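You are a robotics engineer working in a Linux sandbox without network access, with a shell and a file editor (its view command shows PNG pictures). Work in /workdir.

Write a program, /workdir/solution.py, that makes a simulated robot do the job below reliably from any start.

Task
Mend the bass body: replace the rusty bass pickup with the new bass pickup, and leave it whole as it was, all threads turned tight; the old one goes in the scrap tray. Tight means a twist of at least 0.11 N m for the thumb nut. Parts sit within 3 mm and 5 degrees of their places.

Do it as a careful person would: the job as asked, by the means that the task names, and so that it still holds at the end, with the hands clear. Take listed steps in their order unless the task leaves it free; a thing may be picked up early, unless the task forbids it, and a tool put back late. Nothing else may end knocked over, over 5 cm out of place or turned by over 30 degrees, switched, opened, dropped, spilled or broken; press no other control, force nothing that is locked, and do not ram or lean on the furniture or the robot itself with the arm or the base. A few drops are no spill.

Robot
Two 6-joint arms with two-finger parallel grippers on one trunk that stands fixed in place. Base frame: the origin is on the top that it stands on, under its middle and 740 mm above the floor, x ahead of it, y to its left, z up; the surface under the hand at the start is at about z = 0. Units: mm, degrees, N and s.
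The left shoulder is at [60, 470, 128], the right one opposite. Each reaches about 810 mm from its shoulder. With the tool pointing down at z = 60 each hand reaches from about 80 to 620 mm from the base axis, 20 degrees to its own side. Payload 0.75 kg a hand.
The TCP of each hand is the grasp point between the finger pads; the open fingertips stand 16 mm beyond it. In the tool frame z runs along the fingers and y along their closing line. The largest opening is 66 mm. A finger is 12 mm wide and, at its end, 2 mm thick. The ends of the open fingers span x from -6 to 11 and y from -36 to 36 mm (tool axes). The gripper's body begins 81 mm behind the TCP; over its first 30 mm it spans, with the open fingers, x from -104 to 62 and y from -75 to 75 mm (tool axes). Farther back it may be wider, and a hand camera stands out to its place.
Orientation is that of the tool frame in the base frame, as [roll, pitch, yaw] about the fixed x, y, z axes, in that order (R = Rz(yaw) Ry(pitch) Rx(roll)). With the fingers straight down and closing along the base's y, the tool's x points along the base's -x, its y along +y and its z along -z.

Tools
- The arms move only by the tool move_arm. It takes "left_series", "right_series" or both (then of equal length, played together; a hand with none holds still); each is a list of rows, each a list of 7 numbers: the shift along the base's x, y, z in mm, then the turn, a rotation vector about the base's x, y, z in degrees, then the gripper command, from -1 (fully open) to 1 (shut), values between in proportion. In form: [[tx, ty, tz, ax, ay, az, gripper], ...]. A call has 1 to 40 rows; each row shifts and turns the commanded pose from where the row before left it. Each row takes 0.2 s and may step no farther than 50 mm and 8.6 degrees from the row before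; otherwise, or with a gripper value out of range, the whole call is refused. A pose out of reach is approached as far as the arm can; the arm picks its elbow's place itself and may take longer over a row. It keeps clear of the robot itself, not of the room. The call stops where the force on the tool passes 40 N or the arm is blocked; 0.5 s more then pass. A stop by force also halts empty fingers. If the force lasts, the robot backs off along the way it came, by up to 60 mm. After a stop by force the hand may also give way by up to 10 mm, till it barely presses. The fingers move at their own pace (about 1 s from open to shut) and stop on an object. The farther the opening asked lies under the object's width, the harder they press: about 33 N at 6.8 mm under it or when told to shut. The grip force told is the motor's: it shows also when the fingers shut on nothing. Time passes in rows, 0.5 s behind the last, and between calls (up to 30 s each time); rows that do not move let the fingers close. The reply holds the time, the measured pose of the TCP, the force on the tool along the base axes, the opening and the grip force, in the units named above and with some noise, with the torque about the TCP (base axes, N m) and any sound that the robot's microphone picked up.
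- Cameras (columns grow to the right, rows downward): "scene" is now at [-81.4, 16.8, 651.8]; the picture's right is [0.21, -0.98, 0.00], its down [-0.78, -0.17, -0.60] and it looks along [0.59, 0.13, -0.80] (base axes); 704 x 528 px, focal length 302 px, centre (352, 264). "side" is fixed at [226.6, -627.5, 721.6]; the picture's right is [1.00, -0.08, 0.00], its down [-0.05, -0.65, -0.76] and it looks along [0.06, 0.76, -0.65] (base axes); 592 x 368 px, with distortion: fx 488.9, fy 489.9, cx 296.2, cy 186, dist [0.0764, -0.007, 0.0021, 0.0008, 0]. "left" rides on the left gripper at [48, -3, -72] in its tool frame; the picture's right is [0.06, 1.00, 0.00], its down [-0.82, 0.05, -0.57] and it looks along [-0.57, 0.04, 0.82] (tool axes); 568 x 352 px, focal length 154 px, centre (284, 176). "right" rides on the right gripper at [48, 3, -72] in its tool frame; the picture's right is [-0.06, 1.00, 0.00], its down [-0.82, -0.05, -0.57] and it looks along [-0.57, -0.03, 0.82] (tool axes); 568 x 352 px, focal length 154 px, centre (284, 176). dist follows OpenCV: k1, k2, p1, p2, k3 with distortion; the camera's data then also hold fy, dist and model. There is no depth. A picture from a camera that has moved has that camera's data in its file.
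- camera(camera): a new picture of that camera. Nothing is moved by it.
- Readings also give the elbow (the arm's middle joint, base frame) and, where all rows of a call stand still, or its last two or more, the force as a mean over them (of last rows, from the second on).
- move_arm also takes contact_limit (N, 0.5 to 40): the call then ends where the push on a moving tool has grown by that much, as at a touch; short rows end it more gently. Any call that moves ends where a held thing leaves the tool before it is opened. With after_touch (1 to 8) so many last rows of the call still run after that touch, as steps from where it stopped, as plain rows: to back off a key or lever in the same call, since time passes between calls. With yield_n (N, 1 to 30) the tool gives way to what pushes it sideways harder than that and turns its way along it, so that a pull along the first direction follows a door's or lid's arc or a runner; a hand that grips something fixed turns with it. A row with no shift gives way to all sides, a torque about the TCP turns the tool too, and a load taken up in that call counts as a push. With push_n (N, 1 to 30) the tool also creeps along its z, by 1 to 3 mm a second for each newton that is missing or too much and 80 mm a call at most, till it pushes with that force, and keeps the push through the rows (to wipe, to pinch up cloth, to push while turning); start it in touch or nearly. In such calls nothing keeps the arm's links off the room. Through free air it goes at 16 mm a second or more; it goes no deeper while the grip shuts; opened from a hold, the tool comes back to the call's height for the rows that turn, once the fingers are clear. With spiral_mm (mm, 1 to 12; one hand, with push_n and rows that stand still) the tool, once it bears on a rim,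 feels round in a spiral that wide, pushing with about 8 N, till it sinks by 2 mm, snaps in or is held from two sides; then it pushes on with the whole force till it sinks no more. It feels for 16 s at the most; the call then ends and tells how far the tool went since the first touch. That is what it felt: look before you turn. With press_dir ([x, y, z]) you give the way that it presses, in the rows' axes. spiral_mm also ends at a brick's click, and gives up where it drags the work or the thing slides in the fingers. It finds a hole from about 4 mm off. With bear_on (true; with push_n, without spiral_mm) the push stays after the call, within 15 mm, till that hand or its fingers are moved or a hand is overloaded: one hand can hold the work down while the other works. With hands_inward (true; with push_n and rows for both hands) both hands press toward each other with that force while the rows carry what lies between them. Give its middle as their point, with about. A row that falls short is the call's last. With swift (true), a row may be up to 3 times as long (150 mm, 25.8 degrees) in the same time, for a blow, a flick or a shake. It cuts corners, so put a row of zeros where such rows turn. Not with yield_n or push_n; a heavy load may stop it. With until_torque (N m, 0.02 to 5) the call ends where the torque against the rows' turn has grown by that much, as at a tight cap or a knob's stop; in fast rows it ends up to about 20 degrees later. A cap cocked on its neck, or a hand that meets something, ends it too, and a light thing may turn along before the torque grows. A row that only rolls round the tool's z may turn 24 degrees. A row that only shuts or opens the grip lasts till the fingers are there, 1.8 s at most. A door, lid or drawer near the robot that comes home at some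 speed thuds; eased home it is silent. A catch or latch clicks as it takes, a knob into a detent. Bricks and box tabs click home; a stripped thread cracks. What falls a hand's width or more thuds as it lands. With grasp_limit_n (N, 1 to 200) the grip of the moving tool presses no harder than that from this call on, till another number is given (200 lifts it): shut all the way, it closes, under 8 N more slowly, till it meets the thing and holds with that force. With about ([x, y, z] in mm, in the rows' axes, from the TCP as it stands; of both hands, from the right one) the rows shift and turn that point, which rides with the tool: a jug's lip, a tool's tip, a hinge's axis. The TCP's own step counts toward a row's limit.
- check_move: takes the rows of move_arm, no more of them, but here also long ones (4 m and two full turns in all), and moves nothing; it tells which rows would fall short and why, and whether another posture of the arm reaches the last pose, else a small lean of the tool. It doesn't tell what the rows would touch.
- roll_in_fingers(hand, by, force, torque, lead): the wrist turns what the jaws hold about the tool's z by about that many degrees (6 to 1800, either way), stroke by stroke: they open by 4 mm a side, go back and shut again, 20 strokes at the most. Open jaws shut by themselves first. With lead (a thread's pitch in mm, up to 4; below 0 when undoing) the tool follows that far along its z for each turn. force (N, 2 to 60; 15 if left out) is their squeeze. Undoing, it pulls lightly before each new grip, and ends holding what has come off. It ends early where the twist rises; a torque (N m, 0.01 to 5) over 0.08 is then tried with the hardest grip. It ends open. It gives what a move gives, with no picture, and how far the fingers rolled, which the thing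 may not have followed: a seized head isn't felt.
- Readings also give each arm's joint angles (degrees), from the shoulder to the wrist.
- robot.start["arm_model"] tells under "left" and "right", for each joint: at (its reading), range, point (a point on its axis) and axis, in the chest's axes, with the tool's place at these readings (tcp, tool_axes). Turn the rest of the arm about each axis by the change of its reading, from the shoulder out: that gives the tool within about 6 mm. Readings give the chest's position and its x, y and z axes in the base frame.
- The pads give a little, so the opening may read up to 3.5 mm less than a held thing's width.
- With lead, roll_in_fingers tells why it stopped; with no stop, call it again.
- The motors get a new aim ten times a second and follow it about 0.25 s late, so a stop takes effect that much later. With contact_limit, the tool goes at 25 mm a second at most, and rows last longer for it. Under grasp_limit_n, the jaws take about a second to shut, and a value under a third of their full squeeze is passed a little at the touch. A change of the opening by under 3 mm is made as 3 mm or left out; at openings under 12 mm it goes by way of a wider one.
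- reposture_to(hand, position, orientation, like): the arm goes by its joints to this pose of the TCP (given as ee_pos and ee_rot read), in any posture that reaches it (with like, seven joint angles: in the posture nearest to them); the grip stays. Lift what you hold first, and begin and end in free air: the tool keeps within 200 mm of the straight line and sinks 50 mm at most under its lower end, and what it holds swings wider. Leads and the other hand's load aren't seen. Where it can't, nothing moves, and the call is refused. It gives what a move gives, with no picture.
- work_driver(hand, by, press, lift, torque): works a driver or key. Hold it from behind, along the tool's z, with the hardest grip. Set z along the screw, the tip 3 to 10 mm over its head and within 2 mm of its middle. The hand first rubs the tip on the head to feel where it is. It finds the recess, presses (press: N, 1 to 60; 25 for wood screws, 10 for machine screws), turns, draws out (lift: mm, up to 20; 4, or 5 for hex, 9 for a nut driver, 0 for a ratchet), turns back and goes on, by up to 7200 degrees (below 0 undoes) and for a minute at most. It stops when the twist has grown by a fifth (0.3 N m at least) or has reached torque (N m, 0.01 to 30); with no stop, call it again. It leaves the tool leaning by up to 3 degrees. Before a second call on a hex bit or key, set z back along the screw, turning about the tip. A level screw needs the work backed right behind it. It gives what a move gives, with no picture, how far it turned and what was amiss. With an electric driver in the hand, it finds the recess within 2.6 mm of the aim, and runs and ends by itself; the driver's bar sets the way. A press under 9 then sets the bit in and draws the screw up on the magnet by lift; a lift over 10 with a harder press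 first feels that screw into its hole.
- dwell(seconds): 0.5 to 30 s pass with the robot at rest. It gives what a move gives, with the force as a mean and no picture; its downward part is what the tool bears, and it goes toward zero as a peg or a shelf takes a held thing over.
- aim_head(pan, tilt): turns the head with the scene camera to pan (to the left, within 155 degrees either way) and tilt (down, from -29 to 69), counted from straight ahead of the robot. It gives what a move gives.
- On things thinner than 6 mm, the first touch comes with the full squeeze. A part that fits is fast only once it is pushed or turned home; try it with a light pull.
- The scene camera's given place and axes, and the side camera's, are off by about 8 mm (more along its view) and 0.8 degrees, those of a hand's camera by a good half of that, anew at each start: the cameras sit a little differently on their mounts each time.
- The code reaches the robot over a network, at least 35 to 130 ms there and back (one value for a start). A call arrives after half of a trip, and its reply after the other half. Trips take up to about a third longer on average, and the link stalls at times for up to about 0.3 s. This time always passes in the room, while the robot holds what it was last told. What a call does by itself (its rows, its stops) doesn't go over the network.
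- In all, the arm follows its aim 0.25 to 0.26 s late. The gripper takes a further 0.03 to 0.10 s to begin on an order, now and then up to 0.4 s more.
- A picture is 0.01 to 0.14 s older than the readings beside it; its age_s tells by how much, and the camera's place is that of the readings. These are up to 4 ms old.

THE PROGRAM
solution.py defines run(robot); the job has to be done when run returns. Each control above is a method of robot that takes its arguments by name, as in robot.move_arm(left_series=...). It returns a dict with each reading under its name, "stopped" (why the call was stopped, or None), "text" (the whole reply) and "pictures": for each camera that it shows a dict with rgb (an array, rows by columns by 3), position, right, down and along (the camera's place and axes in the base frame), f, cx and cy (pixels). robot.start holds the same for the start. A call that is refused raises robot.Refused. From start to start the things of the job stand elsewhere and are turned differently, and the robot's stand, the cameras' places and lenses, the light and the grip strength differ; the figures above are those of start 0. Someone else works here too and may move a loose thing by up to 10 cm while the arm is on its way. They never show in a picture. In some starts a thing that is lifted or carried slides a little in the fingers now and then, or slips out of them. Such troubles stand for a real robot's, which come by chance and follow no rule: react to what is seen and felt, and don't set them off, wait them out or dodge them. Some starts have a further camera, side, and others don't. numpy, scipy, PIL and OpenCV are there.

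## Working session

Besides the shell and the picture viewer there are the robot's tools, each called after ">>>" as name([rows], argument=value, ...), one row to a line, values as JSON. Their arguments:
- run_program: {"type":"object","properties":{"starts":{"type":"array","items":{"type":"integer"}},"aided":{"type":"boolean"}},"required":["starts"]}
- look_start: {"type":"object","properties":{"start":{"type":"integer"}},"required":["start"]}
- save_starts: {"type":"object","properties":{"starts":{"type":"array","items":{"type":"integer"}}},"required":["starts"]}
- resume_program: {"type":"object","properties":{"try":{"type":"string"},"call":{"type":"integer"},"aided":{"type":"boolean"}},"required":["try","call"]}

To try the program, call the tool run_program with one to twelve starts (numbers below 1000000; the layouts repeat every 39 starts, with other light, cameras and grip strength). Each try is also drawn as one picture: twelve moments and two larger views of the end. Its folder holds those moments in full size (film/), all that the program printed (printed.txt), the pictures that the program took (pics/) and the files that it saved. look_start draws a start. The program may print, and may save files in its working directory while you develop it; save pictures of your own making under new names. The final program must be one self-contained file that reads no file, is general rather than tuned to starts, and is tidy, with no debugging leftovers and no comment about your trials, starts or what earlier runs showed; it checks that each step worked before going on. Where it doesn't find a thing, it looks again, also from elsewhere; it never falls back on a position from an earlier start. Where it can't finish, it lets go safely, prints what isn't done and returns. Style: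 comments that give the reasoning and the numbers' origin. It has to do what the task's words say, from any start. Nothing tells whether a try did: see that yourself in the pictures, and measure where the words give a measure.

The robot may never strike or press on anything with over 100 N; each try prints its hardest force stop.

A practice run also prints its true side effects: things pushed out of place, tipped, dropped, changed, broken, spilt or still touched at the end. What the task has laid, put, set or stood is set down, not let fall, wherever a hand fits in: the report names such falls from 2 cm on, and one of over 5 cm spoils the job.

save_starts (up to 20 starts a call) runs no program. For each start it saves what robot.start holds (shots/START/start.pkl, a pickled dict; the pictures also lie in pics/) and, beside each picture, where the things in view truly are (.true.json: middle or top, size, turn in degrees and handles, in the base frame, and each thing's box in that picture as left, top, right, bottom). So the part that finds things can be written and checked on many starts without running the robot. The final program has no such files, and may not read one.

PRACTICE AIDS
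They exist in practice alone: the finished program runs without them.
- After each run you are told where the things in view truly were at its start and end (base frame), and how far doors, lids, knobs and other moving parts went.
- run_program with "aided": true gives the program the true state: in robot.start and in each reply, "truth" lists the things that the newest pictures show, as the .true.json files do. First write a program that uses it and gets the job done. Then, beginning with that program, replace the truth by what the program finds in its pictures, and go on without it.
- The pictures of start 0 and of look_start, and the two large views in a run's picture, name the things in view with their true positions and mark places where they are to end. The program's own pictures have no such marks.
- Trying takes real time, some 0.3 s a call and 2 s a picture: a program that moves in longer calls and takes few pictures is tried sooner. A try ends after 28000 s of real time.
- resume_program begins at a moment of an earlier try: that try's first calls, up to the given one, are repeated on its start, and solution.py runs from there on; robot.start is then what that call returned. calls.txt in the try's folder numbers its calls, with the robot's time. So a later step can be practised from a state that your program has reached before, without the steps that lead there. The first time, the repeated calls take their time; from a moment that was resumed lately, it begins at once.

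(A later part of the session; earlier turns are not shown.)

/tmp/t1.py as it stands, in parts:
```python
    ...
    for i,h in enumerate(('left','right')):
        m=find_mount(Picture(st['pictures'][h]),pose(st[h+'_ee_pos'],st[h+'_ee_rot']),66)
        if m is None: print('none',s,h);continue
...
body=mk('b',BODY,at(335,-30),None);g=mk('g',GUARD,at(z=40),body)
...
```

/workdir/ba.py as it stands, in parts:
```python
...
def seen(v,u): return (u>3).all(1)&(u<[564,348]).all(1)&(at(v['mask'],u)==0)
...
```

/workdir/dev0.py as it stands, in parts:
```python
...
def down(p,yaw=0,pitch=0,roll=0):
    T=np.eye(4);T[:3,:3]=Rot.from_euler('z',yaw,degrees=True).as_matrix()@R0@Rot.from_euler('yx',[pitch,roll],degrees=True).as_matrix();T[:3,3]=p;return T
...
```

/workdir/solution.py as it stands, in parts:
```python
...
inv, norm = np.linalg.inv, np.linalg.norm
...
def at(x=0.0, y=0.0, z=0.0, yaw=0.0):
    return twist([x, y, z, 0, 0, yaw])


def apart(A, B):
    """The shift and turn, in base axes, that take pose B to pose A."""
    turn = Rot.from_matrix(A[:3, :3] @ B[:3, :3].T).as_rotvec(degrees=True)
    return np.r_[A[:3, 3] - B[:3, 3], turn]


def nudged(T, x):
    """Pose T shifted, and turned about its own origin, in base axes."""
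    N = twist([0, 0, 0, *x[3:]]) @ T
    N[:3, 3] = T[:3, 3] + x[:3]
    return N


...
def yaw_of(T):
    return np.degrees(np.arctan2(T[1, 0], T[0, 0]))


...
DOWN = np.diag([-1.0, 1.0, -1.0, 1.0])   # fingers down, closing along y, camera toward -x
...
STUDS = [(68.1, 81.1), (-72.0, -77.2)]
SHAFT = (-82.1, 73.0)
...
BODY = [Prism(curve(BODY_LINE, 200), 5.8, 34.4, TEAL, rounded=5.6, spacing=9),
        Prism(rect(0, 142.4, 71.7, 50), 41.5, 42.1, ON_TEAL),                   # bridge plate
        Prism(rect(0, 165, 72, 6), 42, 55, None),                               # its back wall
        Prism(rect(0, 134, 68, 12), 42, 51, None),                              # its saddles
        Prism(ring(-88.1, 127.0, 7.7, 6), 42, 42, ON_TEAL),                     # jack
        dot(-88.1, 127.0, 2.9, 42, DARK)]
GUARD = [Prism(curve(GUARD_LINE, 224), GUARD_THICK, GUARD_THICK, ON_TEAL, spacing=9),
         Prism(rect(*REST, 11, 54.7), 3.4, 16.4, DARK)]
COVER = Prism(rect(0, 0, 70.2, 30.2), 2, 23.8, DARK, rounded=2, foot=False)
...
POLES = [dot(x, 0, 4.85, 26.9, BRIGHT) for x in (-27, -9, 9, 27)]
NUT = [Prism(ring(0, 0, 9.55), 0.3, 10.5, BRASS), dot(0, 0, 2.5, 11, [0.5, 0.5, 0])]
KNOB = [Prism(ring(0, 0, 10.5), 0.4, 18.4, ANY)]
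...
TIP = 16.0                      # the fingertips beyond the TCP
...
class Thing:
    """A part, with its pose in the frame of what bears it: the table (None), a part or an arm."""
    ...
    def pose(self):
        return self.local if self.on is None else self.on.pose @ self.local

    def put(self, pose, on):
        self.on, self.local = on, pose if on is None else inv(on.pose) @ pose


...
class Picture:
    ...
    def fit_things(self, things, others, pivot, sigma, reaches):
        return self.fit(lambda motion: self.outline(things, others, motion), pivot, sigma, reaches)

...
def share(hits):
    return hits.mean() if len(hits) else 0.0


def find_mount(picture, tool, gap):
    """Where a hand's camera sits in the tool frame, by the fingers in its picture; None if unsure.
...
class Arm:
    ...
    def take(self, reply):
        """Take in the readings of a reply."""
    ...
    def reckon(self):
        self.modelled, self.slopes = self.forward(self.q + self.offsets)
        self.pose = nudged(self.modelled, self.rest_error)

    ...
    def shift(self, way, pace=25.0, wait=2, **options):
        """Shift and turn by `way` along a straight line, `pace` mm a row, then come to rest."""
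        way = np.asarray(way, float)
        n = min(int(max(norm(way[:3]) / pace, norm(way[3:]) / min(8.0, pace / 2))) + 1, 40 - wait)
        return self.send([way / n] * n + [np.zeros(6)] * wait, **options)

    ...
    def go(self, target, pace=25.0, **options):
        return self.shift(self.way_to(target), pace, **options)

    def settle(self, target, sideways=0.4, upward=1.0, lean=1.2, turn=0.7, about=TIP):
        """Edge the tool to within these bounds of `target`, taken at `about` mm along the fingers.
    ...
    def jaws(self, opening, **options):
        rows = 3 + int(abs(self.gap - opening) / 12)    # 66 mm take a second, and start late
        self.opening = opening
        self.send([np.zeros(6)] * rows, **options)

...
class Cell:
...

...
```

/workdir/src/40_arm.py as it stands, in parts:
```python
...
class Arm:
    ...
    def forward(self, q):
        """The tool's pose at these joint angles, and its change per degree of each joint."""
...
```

View /workdir/v/a.png

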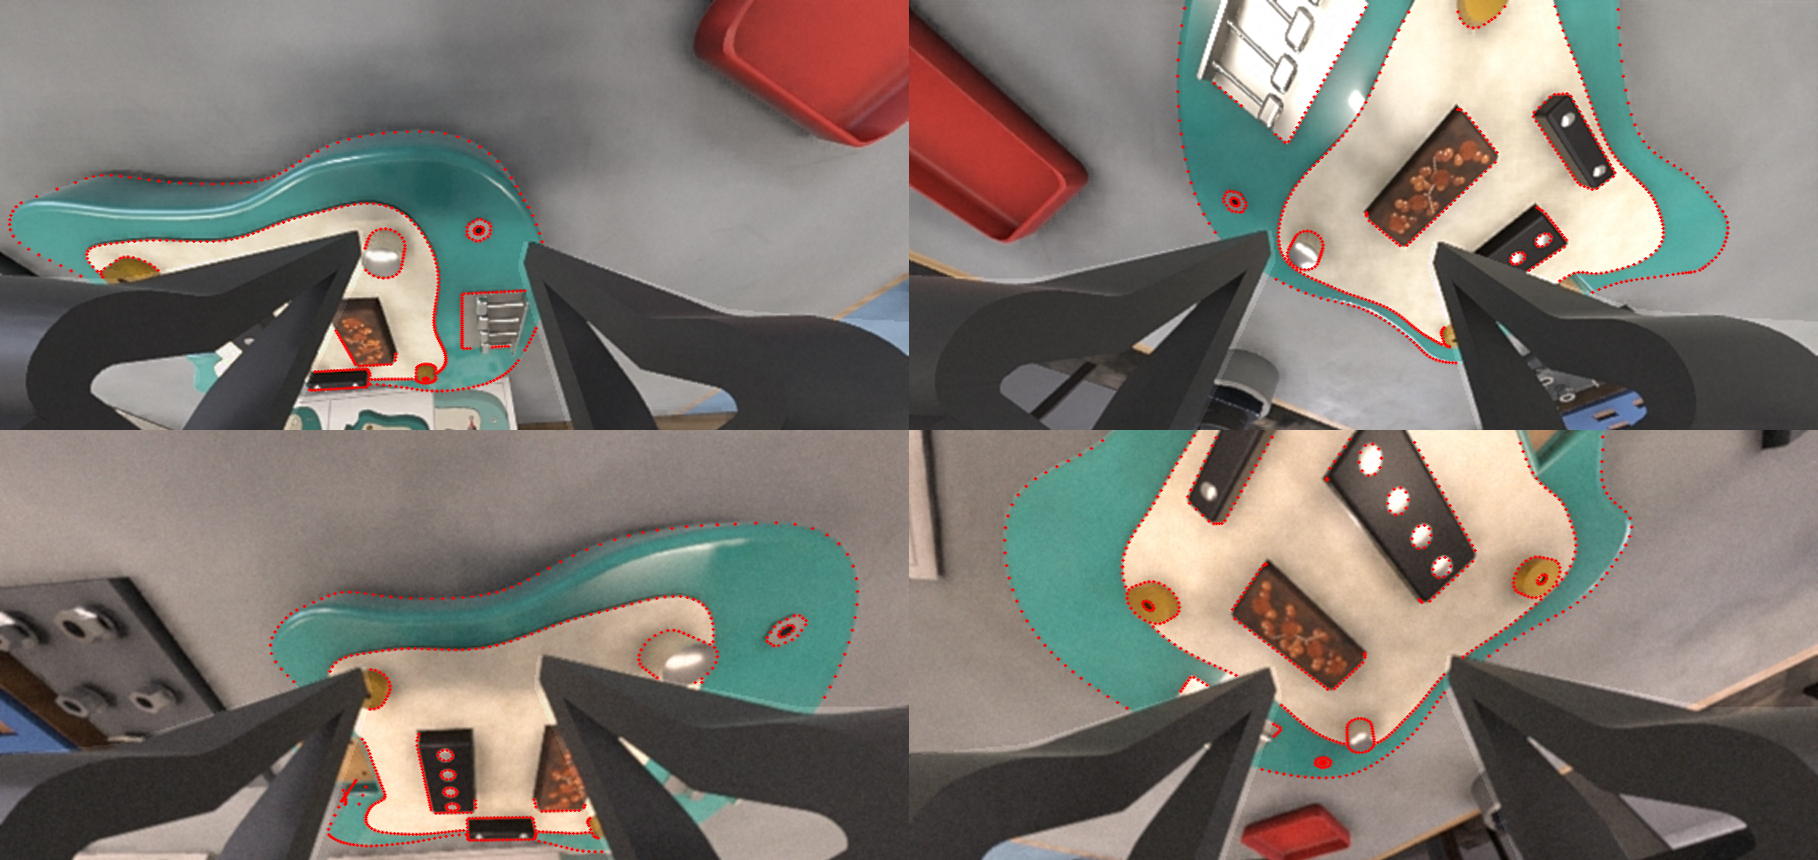

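```bash
cd /workdir
cat > src/50_cell.py <<'E'

class Cell:
    def __init__(self, robot):
        self.robot = robot
        self.arms = [Arm(self, "left"), Arm(self, "right")]
        self.body = Thing("bass body", BODY)
        self.things = [self.body]
        self.doubt = np.diag(np.r_[[1.2, 1, 1.5, 3, 2, 4] * 2, 10, 10, 1] ** 2.0)

    def call(self, control, **arguments):
        self.reply = getattr(self.robot, control)(**arguments)
        for arm in self.arms:
            arm.take(self.reply)
        return self.reply

    def picture(self, camera):
        return Picture(self.robot.camera(camera=camera)["pictures"][camera])

    def bass(self):
        return [t for t in self.things if self.body in (t, t.on)]

    def look(self, arm, rough=False):
        picture = arm.picture()
        tries = [([3, 3, 3, 1, 1, 1], (6, 4, 2, 2)), ([8, 8, 8, 4, 4, 4], (20, 14, 9, 6, 4, 2, 2))]
        for sigma, reaches in tries[rough:]:
            motion, hits = picture.fit_things(self.bass(), self.things, arm.pose, sigma, reaches)
            self.hits = hits
            if share(hits) > 0.6 and hits.sum() > 60:
                self.learn(arm, inv(motion) @ arm.pose)
                break
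        picture.pose = arm.pose @ arm.mount
        return picture

    def learn(self, arm, seen):
        on_body, first = inv(self.body.pose) @ seen, 6 * self.arms.index(arm)
        x, y = seen[:2, 3] - self.body.pose[:2, 3]
        H = np.zeros((6, 15))
        H[:, first:first + 6] = arm.slopes
        H[[0, 1, 0, 1, 5], [12, 13, 14, 14, 14]] = -1, -1, y, -x, -1
        self.doubt += np.diag(np.r_[[0.02] * 12, 0.3, 0.3, 0.1] ** 2)
        gain = self.doubt @ H.T @ inv(H @ self.doubt @ H.T + np.diag([1.5, 1.5, 2, 0.5, 0.5, 0.3]) ** 2)
        change = gain @ apart(seen, arm.modelled)
        self.doubt -= gain @ H @ self.doubt
        self.body.local = nudged(self.body.pose, [*change[12:14], 0, 0, 0, change[14]])
        for each, part in zip(self.arms, (change[:6], change[6:12])):
            each.offsets += part
            each.reckon()
        arm.rest_error = apart(self.body.pose @ on_body, arm.modelled)
        arm.reckon()

E
mkdir -p dev; cat > dev/harness.py <<'E'

# ---- DEV HARNESS ----
import pickle, os, sys, glob
np.set_printoptions(precision=1, suppress=True, linewidth=200)
class Dev:
    n = 0; log = []; states = {}; truth = None
def tw(T): return np.r_[T[:3, 3], Rot.from_matrix(T[:3, :3]).as_rotvec(degrees=True)]
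def tipstr(job, arm):
    T = inv(job.body.pose) @ arm.pose @ at(z=TIP) @ DOWN
    return f"{T[:3, 3]} lean{np.degrees(T[:2, 2])} yaw {yaw_of(T):.1f}"
SKIP = ('left_', 'right_', 'chest', 'head pan', 't:', 'left joints', 'right joints')
_call, _picture, _look = Cell.call, Cell.picture, Cell.look
def snapshot(job):
    ref = lambda o: None if o is None else o.name
    return dict(arms=[{k: v for k, v in vars(a).items() if k != 'job'} for a in job.arms], doubt=job.doubt,
                things=[(t.name, ref(t.on), t.local, t.pose, {k: v for k, v in vars(t).items() if k not in ('prisms', 'on', 'seated')}) for t in job.things])
def dcall(self, control, **a):
    Dev.states[Dev.n] = pickle.dumps(snapshot(self))
    r = _call(self, control, **a); Dev.n += 1
    h = a.get('hand') or ('left' if 'left_series' in a else 'right'); arm = self.arms[h == 'right']
    rows = a.get(h + '_series'); o = {k: (np.round(v, 2).tolist() if not isinstance(v, str) else v) for k, v in a.items() if 'series' not in k and k != 'hand'}
    extra = ' | '.join(l for l in r['text'].split('\n') if not l.startswith(SKIP))
    print(f"{Dev.n} t{r['t']:.0f} {h[0].upper()} {control if rows is None else np.sum(rows, 0)[:6]} {o or ''} -> {tipstr(self, arm)} F{arm.force} gap {arm.gap} {extra}")
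    Dev.log.append(dict(n=Dev.n, control=control, a=a, r={k: v for k, v in r.items() if k != 'pictures'}))
    return r
def dpicture(self, camera):
    Dev.states[Dev.n] = pickle.dumps(snapshot(self))
    r = self.robot.camera(camera=camera); Dev.n += 1; Dev.truth = r.get('truth')
    Dev.log.append(dict(n=Dev.n, control='camera', camera=camera, pic=r['pictures'][camera], truth=Dev.truth))
    return Picture(r['pictures'][camera])
def dlook(self, arm, *a, **k):
    before = inv(self.body.pose) @ arm.pose @ at(z=TIP); p = _look(self, arm, *a, **k)
    print(f"{Dev.n}   look {arm.name[0].upper()} {tipstr(self, arm)} moved{apart(inv(self.body.pose) @ arm.pose @ at(z=TIP), before)} hits {Dev.hits}")
    return p
_ft = Picture.fit_things
def dft(self, things, *a, **k):
    m, h = _ft(self, things, *a, **k)
    if things[0].name == 'bass body': Dev.hits = f'{h.sum()}/{len(h)}'
    return m, h
Picture.fit_things = dft; Dev.hits = ''
Cell.call, Cell.picture, Cell.look = dcall, dpicture, dlook
def truth(*names):
    for t in Dev.truth or []:
        if any(n in t['name'] for n in names) and 'centre' in t: print('     TRUE', t['name'], t['centre'], 'yaw', t['yaw'], 'tilt', t['tilt'], t['foot_top_z'])
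def restore(job, run, n):
    s = pickle.loads(pickle.load(open(f'/workdir/runs/{run}/log.pkl', 'rb'))['states'][n]); Dev.n = n
    for a, d in zip(job.arms, s['arms']): vars(a).update(d); a.take(job.robot.start)
    by = {o.name: o for o in job.arms + job.things}; by[None] = None; job.doubt = s['doubt']
    for name, on, local, _, rest in s['things']: vars(by[name]).update(rest); by[name].on = by[on]
def finish(job):
    Dev.states[Dev.n] = pickle.dumps(snapshot(job))
    pickle.dump(dict(log=Dev.log, states=Dev.states, start=job.robot.start), open('log.pkl', 'wb'))
E
cat > dev/setup0.py <<'E'
def setup(robot):
    j = Cell(robot); b = j.body; b.local = at(335, -30)
    def mk(n, p, T):
        t = Thing(n, p); t.on = b; t.local = T; j.things.append(t); return t
    j.guard = mk('guard', GUARD, at(z=40)); j.old = mk('old', [COVER], at(0, 40, 28)); j.good = mk('good', [COVER] + POLES, at(0, -40, 28))
    j.nuts = [mk(f'nut{i}', NUT, at(*s, 42.5)) for i, s in enumerate(STUDS)]; j.knob = mk('knob', KNOB, at(*SHAFT, 42.5))
    return j
def hand(j, xy, ztip, yaw): return j.body.pose @ at(*xy, ztip + TIP, yaw) @ DOWN
def run(robot):
    j = setup(robot)
    try: exp(j, *j.arms)
    finally: finish(j)
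E
cat > dev/e1.py <<'E'
def exp(j, L, R):
    for a in j.arms: a.mount = find_mount(Picture(j.robot.start['pictures'][a.name]), a.read, a.gap)
    R.go(at(250, -280, 220, 50) @ DOWN)
    L.opening = 36
    L.go(hand(j, SHAFT, 120, -60)); j.look(L, True)
    L.go(hand(j, SHAFT, 72, -60), 10); j.look(L); L.settle(hand(j, SHAFT, 72, -60), 1, 2)
    L.go(hand(j, SHAFT, 47, -60), 5); j.look(L); L.settle(hand(j, SHAFT, 46, -60)); j.look(L)
    L.jaws(0); j.look(L); j.knob.put(j.knob.pose, L)
    for i in range(10):
        L.shift([0, 0, 4, 0, 0, 0], 1); j.look(L); truth('body', 'knob')
        if [t for t in Dev.truth if t['name'] == 'bass body' and t['tilt'] > 3]: return
    j.picture('side')
E
cat > build.sh <<'E'
#!/bin/sh
cd /workdir; if [ $# -gt 0 ]; then cat src/*.py dev/harness.py "$@" > solution.py; else cat src/*.py > solution.py; fi; python3 -m py_compile solution.py
E
chmod +x build.sh; ./build.sh dev/setup0.py dev/e1.py
```

```text
(no output)
```

>>> run_program(starts=[0], aided=true)

```text
start 0: the program ran to its end; ended at 52 s after 51 calls; force stops 0; side effects: bass knob is still touched; picture: runs/005_start0/film.png
truly, at the start (base frame, mm): bass pickguard middle [326.0, -40.0, 49.0], turned -90.0 degrees; bass pickup middle [335.0, -70.0, 42.0], turned -90.0 degrees; bass pickup middle [438.0, 366.0, 14.0], turned -31.0 degrees; thumb nut middle [403.0, 51.0, 48.0], turned -90.0 degrees; thumb nut middle [263.0, -107.0, 48.0], turned -90.0 degrees; volume knob middle [253.0, 43.0, 53.0], turned -90.0 degrees; rusty bass pickup middle [335.0, 10.0, 42.0], turned -90.0 degrees; scrap tray top [145.0, 277.0, 4.0], turned 159.0 degrees; bass body middle [336.0, -22.0, 27.0], turned -90.0 degrees; scrap tray middle [145.0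, 277.0, 12.0], turned 159.0 degrees; bushing nut middle [275.0, -275.0, 20.0], turned -90.0 degrees; bushing nut middle [225.0, -275.0, 20.0], turned -90.0 degrees; string retainer middle [321.0, -275.0, 14.0], turned -180.0 degrees; parts board middle [295.0, -305.0, 10.0], turned -90.0 degrees; string nut middle [365.0, -305.0, 18.0], turned 0.0 degrees; bushing nut middle [275.0, -330.0, 20.0], turned -90.0 degrees
truly, at the end (base frame, mm): bass pickguard middle [323.0, -35.0, 49.0], turned -91.0 degrees; bass pickup middle [333.0, -65.0, 42.0], turned -91.0 degrees; bass pickup middle [438.0, 366.0, 14.0], turned -31.0 degrees; thumb nut middle [402.0, 55.0, 48.0], turned -91.0 degrees; thumb nut middle [260.0, -102.0, 48.0], turned -91.0 degrees; volume knob middle [253.0, 44.0, 80.0], turned -84.0 degrees; rusty bass pickup middle [334.0, 15.0, 42.0], turned -91.0 degrees; scrap tray top [145.0, 277.0, 4.0], turned 159.0 degrees; bass body middle [333.0, -18.0, 27.0], turned -91.0 degrees; bushing nut middle [225.0, -275.0, 20.0], turned -90.0 degrees; bushing nut middle [275.0, -275.0, 20.0], turned -90.0 degrees; bushing nut middle [225.0, -330.0, 20.0], turned -90.0 degrees; bushing nut middle [275.0, -330.0, 20.0], turned -90.0 degrees; string retainer middle [321.0, -275.0, 14.0], turned -180.0 degrees; truss rod cover middle [321.0, -328.0, 17.0], turned -90.0 degrees; parts board middle [295.0, -305.0, 10.0], turned -90.0 degrees
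.]  -> [-81.9  73.5  44.2] lean[-0.1 -2. ] yaw -58.8 F[  0.1   2.1 -15.1] gap 18.7 
38   look L [-81.8  72.8  43.1] lean[-0.3 -1.9] yaw -58.8 moved[ 0.  -0.7 -1.1 -0.1 -0.3  0.1] hits 292/306
     TRUE volume knob [253.0, 49.0, 55.0] yaw -86.0 tilt 0 [45.0, 65.0]
     TRUE bass body [334.0, -18.0, 28.0] yaw -91.0 tilt 0 [0.0, 56.0]
39 t42 L [0. 0. 4. 0. 0. 0.]  -> [-81.4  72.8  44.8] lean[-0.2 -2.1] yaw -58.7 F[  0.2   2.3 -15.7] gap 18.7 
40   look L [-81.8  72.9  43.1] lean[-0.8 -2.1] yaw -58.8 moved[-0.4  0.  -1.6 -0.1 -0.5 -0.1] hits 294/307
     TRUE volume knob [253.0, 48.0, 57.0] yaw -85.0 tilt 1 [46.0, 67.0]
     TRUE bass body [334.0, -18.0, 29.0] yaw -91.0 tilt 1 [0.0, 59.0]
41 t44 L [0. 0. 4. 0. 0. 0.]  -> [-82.4  73.5  44.7] lean[-0.6 -2.3] yaw -58.7 F[  1.    0.7 -16.3] gap 18.7 
42   look L [-81.8  72.9  43.2] lean[-1.  -2.3] yaw -58.7 moved[ 0.6 -0.7 -1.5  0.  -0.4  0. ] hits 292/305
     TRUE volume knob [253.0, 49.0, 58.0] yaw -85.0 tilt 1 [48.0, 68.0]
     TRUE bass body [333.0, -18.0, 30.0] yaw -91.0 tilt 1 [0.0, 60.0]
43 t46 L [0. 0. 4. 0. 0. 0.]  -> [-81.7  72.9  45.5] lean[-1.  -2.5] yaw -58.6 F[  1.   -0.2 -16.7] gap 18.7 
44   look L [-81.7  72.9  43.3] lean[-1.5 -2.5] yaw -58.7 moved[ 0.  -0.1 -2.2 -0.  -0.5 -0. ] hits 294/306
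     TRUE volume knob [253.0, 49.0, 60.0] yaw -85.0 tilt 2 [50.0, 70.0]
     TRUE bass body [333.0, -18.0, 31.0] yaw -91.0 tilt 2 [-1.0, 63.0]
45 t48 L [0. 0. 4. 0. 0. 0.]  -> [-81.9  73.3  45.7] lean[-1.3 -2.7] yaw -58.5 F[  0.8  -0.6 -17.2] gap 18.7 
46   look L [-81.6  72.9  43.4] lean[-2.  -2.7] yaw -58.6 moved[ 0.3 -0.4 -2.3 -0.1 -0.7 -0.1] hits 295/310
     TRUE volume knob [253.0, 49.0, 62.0] yaw -84.0 tilt 2 [52.0, 73.0]
     TRUE bass body [333.0, -17.0, 33.0] yaw -91.0 tilt 2 [-1.0, 66.0]
47 t50 L [0. 0. 4. 0. 0. 0.]  -> [-81.5  67.9  56.6] lean[-2.6 -1.6] yaw -58.7 F[ 0.3 -0.6 -2.8] gap 18.7 heard: pop
48   look L [-81.2  69.2  66. ] lean[ 0.  -1.7] yaw -58.8 moved[ 0.2  1.3  9.4  0.2  2.6 -0.1] hits 313/336
     TRUE volume knob [252.0, 45.0, 76.0] yaw -84.0 tilt 1 [65.0, 86.0]
     TRUE bass body [333.0, -18.0, 27.0] yaw -91.0 tilt 0 [0.0, 55.0]
49 t52 L [0. 0. 4. 0. 0. 0.]  -> [-81.   68.4  70.4] lean[-0.  -1.7] yaw -58.8 F[ 0.1 -0.8 -2.7] gap 18.7 
50   look L [-80.8  68.4  70.4] lean[-0.  -1.7] yaw -58.8 moved[ 0.1 -0.   0.1 -0.   0.  -0. ] hits 315/341
     TRUE volume knob [253.0, 44.0, 80.0] yaw -84.0 tilt 1 [70.0, 90.0]
     TRUE bass body [333.0, -18.0, 27.0] yaw -91.0 tilt 0 [0.0, 55.0]
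```

```bash
cd /workdir; cat $(ls -d runs/* | tail -1)/printed.txt | cut -c1-230 | head -52
```

```text
1 t3 R [ -31.8 -217.4  -47.5    1.1   -0.4   49.7]  -> [ -84.6 -251.   209.3] lean[ 0.7 -0.6] yaw 50.1 F[1.8 2.  1.1] gap 66.0 
2 t6 L [ -41.9 -153.9 -129.7   -0.7   -0.2  -60.1]  -> [-84.7  74.1 115.4] lean[ 0.6 -0.4] yaw -60.0 F[-2.   4.  -0.9] gap 36.0 
3   look L [-79.3  72.9 114.9] lean[-3.3 -2.3] yaw -64.2 moved[ 5.4 -1.2 -0.5  2.  -3.7 -4.3] hits 479/500
4 t8 L [ -0.    4.7 -45.4  -1.6   3.4   5.5]  -> [-80.5  75.1  72.4] lean[-0.1 -0.3] yaw -59.7 F[ 0.1 -0.5  1.6] gap 36.0 
5   look L [-80.7  75.2  72. ] lean[-0.1 -0.3] yaw -59.7 moved[-0.1  0.1 -0.5  0.1 -0.1  0. ] hits 404/435
6 t9 L [-1.2 -2.   0.1 -0.6  0.3 -0.5]  -> [-82.9  73.2  69.5] lean[0.4 0.3] yaw -60.3 F[ 0.3 -1.2  1.1] gap 36.0 
7 t10 L [ 1.5  0.3 -0.1  0.1 -0.4  0.5]  -> [-82.1  73.3  69.7] lean[0.2 0.3] yaw -60.1 F[ 0.3 -0.5  1. ] gap 36.0 
8 t11 L [ 0.   0.  -0.   0.   0.   0.1]  -> [-82.2  75.6  68.9] lean[ 0.1 -0.2] yaw -59.7 F[-1.   2.3 -0.2] gap 36.0 
9 t12 L [-0.2 -3.4  0.1 -1.   0.  -0.3]  -> [-81.7  72.4  68.7] lean[0.1 0.6] yaw -59.9 F[-0.8  0.1  0.7] gap 36.0 
10 t13 L [-0.7  1.4 -0.   0.4  0.2 -0.2]  -> [-81.9  72.1  68.7] lean[0.1 0.8] yaw -60.0 F[-0.2 -0.6  0.4] gap 36.0 
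11 t14 L [-0.8  1.5 -0.   0.4  0.2 -0. ]  -> [-82.6  73.3  68.6] lean[0.4 0.4] yaw -60.0 F[-0.9  0.   0.4] gap 36.0 
12 t15 L [-0. -0.  0. -0. -0. -0.]  -> [-82.6  73.5  68.5] lean[0.4 0.4] yaw -60.0 F[-0.8 -0.4  0.8] gap 36.0 
13 t16 L [ 0.7 -1.3  0.  -0.4 -0.2  0. ]  -> [-82.7  73.6  68.4] lean[0.4 0.4] yaw -60.0 F[ 0.9  0.7 -0.4] gap 36.0 
14 t16 L [ 0.3 -0.6  0.  -0.2 -0.1  0. ]  -> [-82.3  72.2  68.4] lean[0.5 0.7] yaw -60.2 F[ 0.2 -0.4  0.2] gap 36.0 
15 t18 L [ 0.5  1.9 -0.1  0.6 -0.1  0.3]  -> [-81.5  73.6  68.2] lean[0.4 0.4] yaw -59.8 F[-0.3  0.8 -0.3] gap 36.0 
16 t19 L [ -3.   -1.3 -23.6   0.6  -0.4  -0.3]  -> [-83.   72.3  48.6] lean[-0.3 -0.1] yaw -60.4 F[-0.5  0.8  0.8] gap 36.0 
17   look L [-83.1  72.5  48.5] lean[-0.3 -0.2] yaw -60.4 moved[-0.1  0.2 -0.1  0.1 -0.  -0. ] hits 385/408
18 t20 L [ 0.8  0.7 -2.3  0.4 -0.1  0.4]  -> [-82.3  72.3  47.5] lean[-0.5 -0.3] yaw -59.9 F[0.2 0.2 1.1] gap 36.0 
19 t22 L [-0.   1.  -0.   0.3  0.  -0.1]  -> [-82.6  74.4  44.7] lean[-0.5 -0.6] yaw -59.8 F[-0.4  1.2  0.3] gap 36.0 
20 t22 L [ 0.6 -1.2 -0.  -0.4 -0.2 -0.3]  -> [-82.7  74.3  44.6] lean[-0.5 -0.6] yaw -60.2 F[0.3 0.2 0.9] gap 36.0 
21 t23 L [ 0.6 -1.2 -0.  -0.3 -0.2  0.4]  -> [-82.3  74.1  44.6] lean[-0.7 -0.5] yaw -60.2 F[-0.9  1.3  1.1] gap 36.0 
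22 t24 L [ 0.4 -0.9  0.  -0.2 -0.1  0.3]  -> [-80.5  71.7  43.8] lean[-1. -0.] yaw -59.7 F[ 0.7 -1.   1.4] gap 36.0 
23 t25 L [-2.4  1.6  0.   0.4  0.7 -0.5]  -> [-83.2  72.8  43.9] lean[-0.3 -0.3] yaw -60.0 F[-0.6 -0.3  0.2] gap 36.0 
24 t26 L [ 1.6  0.8 -0.1  0.2 -0.4  0.1]  -> [-82.5  74.   43.6] lean[-0.5 -0.6] yaw -59.9 F[-1.2  1.8  0.2] gap 36.0 
25 t27 L [ 0.8 -1.6 -0.  -0.5 -0.2  0. ]  -> [-82.1  74.2  42.9] lean[-0.5 -0.7] yaw -59.9 F[-1.   3.   0.1] gap 36.0 
26 t28 L [-0.5 -1.3  0.1 -0.4  0.1  0.1]  -> [-81.6  72.5  42.8] lean[-0.7 -0.3] yaw -60.0 F[-0.8  2.3  1.3] gap 36.0 
27 t29 L [-0.6  1.3 -0.   0.4  0.2 -0. ]  -> [-81.9  72.2  42.8] lean[-0.6 -0.2] yaw -59.9 F[-0.2 -0.5  0.9] gap 36.0 
28   look L [-82.   72.2  42.7] lean[-0.7 -0.2] yaw -59.9 moved[-0.  -0.  -0.1 -0.1 -0.1 -0.1] hits 371/405
29 t31 L [0. 0. 0. 0. 0. 0.]  -> [-81.7  72.3  42.5] lean[-0.6 -0.1] yaw -59.8 F[ 0.7 -1.3  3.3] gap 19.2 
30   look L [-81.7  72.3  42.5] lean[-0.5 -0.1] yaw -59.8 moved[-0.  0.  0. -0.  0. -0.] hits 300/323
31 t33 L [0. 0. 4. 0. 0. 0.]  -> [-81.7  72.4  42.5] lean[-0.5 -0.1] yaw -59.9 F[ 1.1 -2.8 -4.8] gap 19.2 
32   look L [-81.7  72.4  42.6] lean[-0.5 -0.1] yaw -59.9 moved[-0.  -0.1  0.   0.   0.   0. ] hits 289/308
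     TRUE volume knob [253.0, 43.0, 53.0] yaw -90.0 tilt 0 [43.0, 63.0]
     TRUE bass body [336.0, -22.0, 27.0] yaw -90.0 tilt 0 [0.0, 55.0]
33 t36 L [0. 0. 4. 0. 0. 0.]  -> [-82.1  75.3  42.8] lean[-0.2 -0.9] yaw -59.9 F[  0.5  -0.1 -11. ] gap 19.0 
34   look L [-81.8  72.5  42.6] lean[-0.3 -0.9] yaw -59.3 moved[ 0.4 -2.8 -0.2  0.  -0.1  0.6] hits 294/306
     TRUE volume knob [253.0, 46.0, 53.0] yaw -89.0 tilt 0 [43.0, 63.0]
     TRUE bass body [335.0, -20.0, 27.0] yaw -91.0 tilt 0 [0.0, 55.0]
35 t38 L [0. 0. 4. 0. 0. 0.]  -> [-82.3  74.6  43.3] lean[-0.1 -1.6] yaw -59.5 F[ -0.5   3.1 -14.3] gap 18.7 
36   look L [-81.9  72.8  43. ] lean[-0.2 -1.6] yaw -59.1 moved[ 0.4 -1.8 -0.4  0.1 -0.1  0.4] hits 291/308
     TRUE volume knob [253.0, 48.0, 54.0] yaw -87.0 tilt 0 [44.0, 64.0]
     TRUE bass body [334.0, -19.0, 27.0] yaw -91.0 tilt 0 [0.0, 55.0]
37 t40 L [0. 0. 4. 0. 0. 0.]  -> [-81.9  73.5  44.2] lean[-0.1 -2. ] yaw -58.8 F[  0.1   2.1 -15.1] gap 18.7 
38   look L [-81.8  72.8  43.1] lean[-0.3 -1.9] yaw -58.8 moved[ 0.  -0.7 -1.1 -0.1 -0.3  0.1] hits 292/306
     TRUE volume knob [253.0, 49.0, 55.0] yaw -86.0 tilt 0 [45.0, 65.0]
     TRUE bass body [334.0, -18.0, 28.0] yaw -91.0 tilt 0 [0.0, 56.0]
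39 t42 L [0. 0. 4. 0. 0. 0.]  -> [-81.4  72.8  44.8] lean[-0.2 -2.1] yaw -58.7 F[  0.2   2.3 -15.7] gap 18.7 
40   look L [-81.8  72.9  43.1] lean[-0.8 -2.1] yaw -58.8 moved[-0.4  0.  -1.6 -0.1 -0.5 -0.1] hits 294/307
     TRUE volume knob [253.0, 48.0, 57.0] yaw -85.0 tilt 1 [46.0, 67.0]
     TRUE bass body [334.0, -18.0, 29.0] yaw -91.0 tilt 1 [0.0, 59.0]
41 t44 L [0. 0. 4. 0. 0. 0.]  -> [-82.4  73.5  44.7] lean[-0.6 -2.3] yaw -58.7 F[  1.    0.7 -16.3] gap 18.7 
42   look L [-81.8  72.9  43.2] lean[-1.  -2.3] yaw -58.7 moved[ 0.6 -0.7 -1.5  0.  -0.4  0. ] hits 292/305
```

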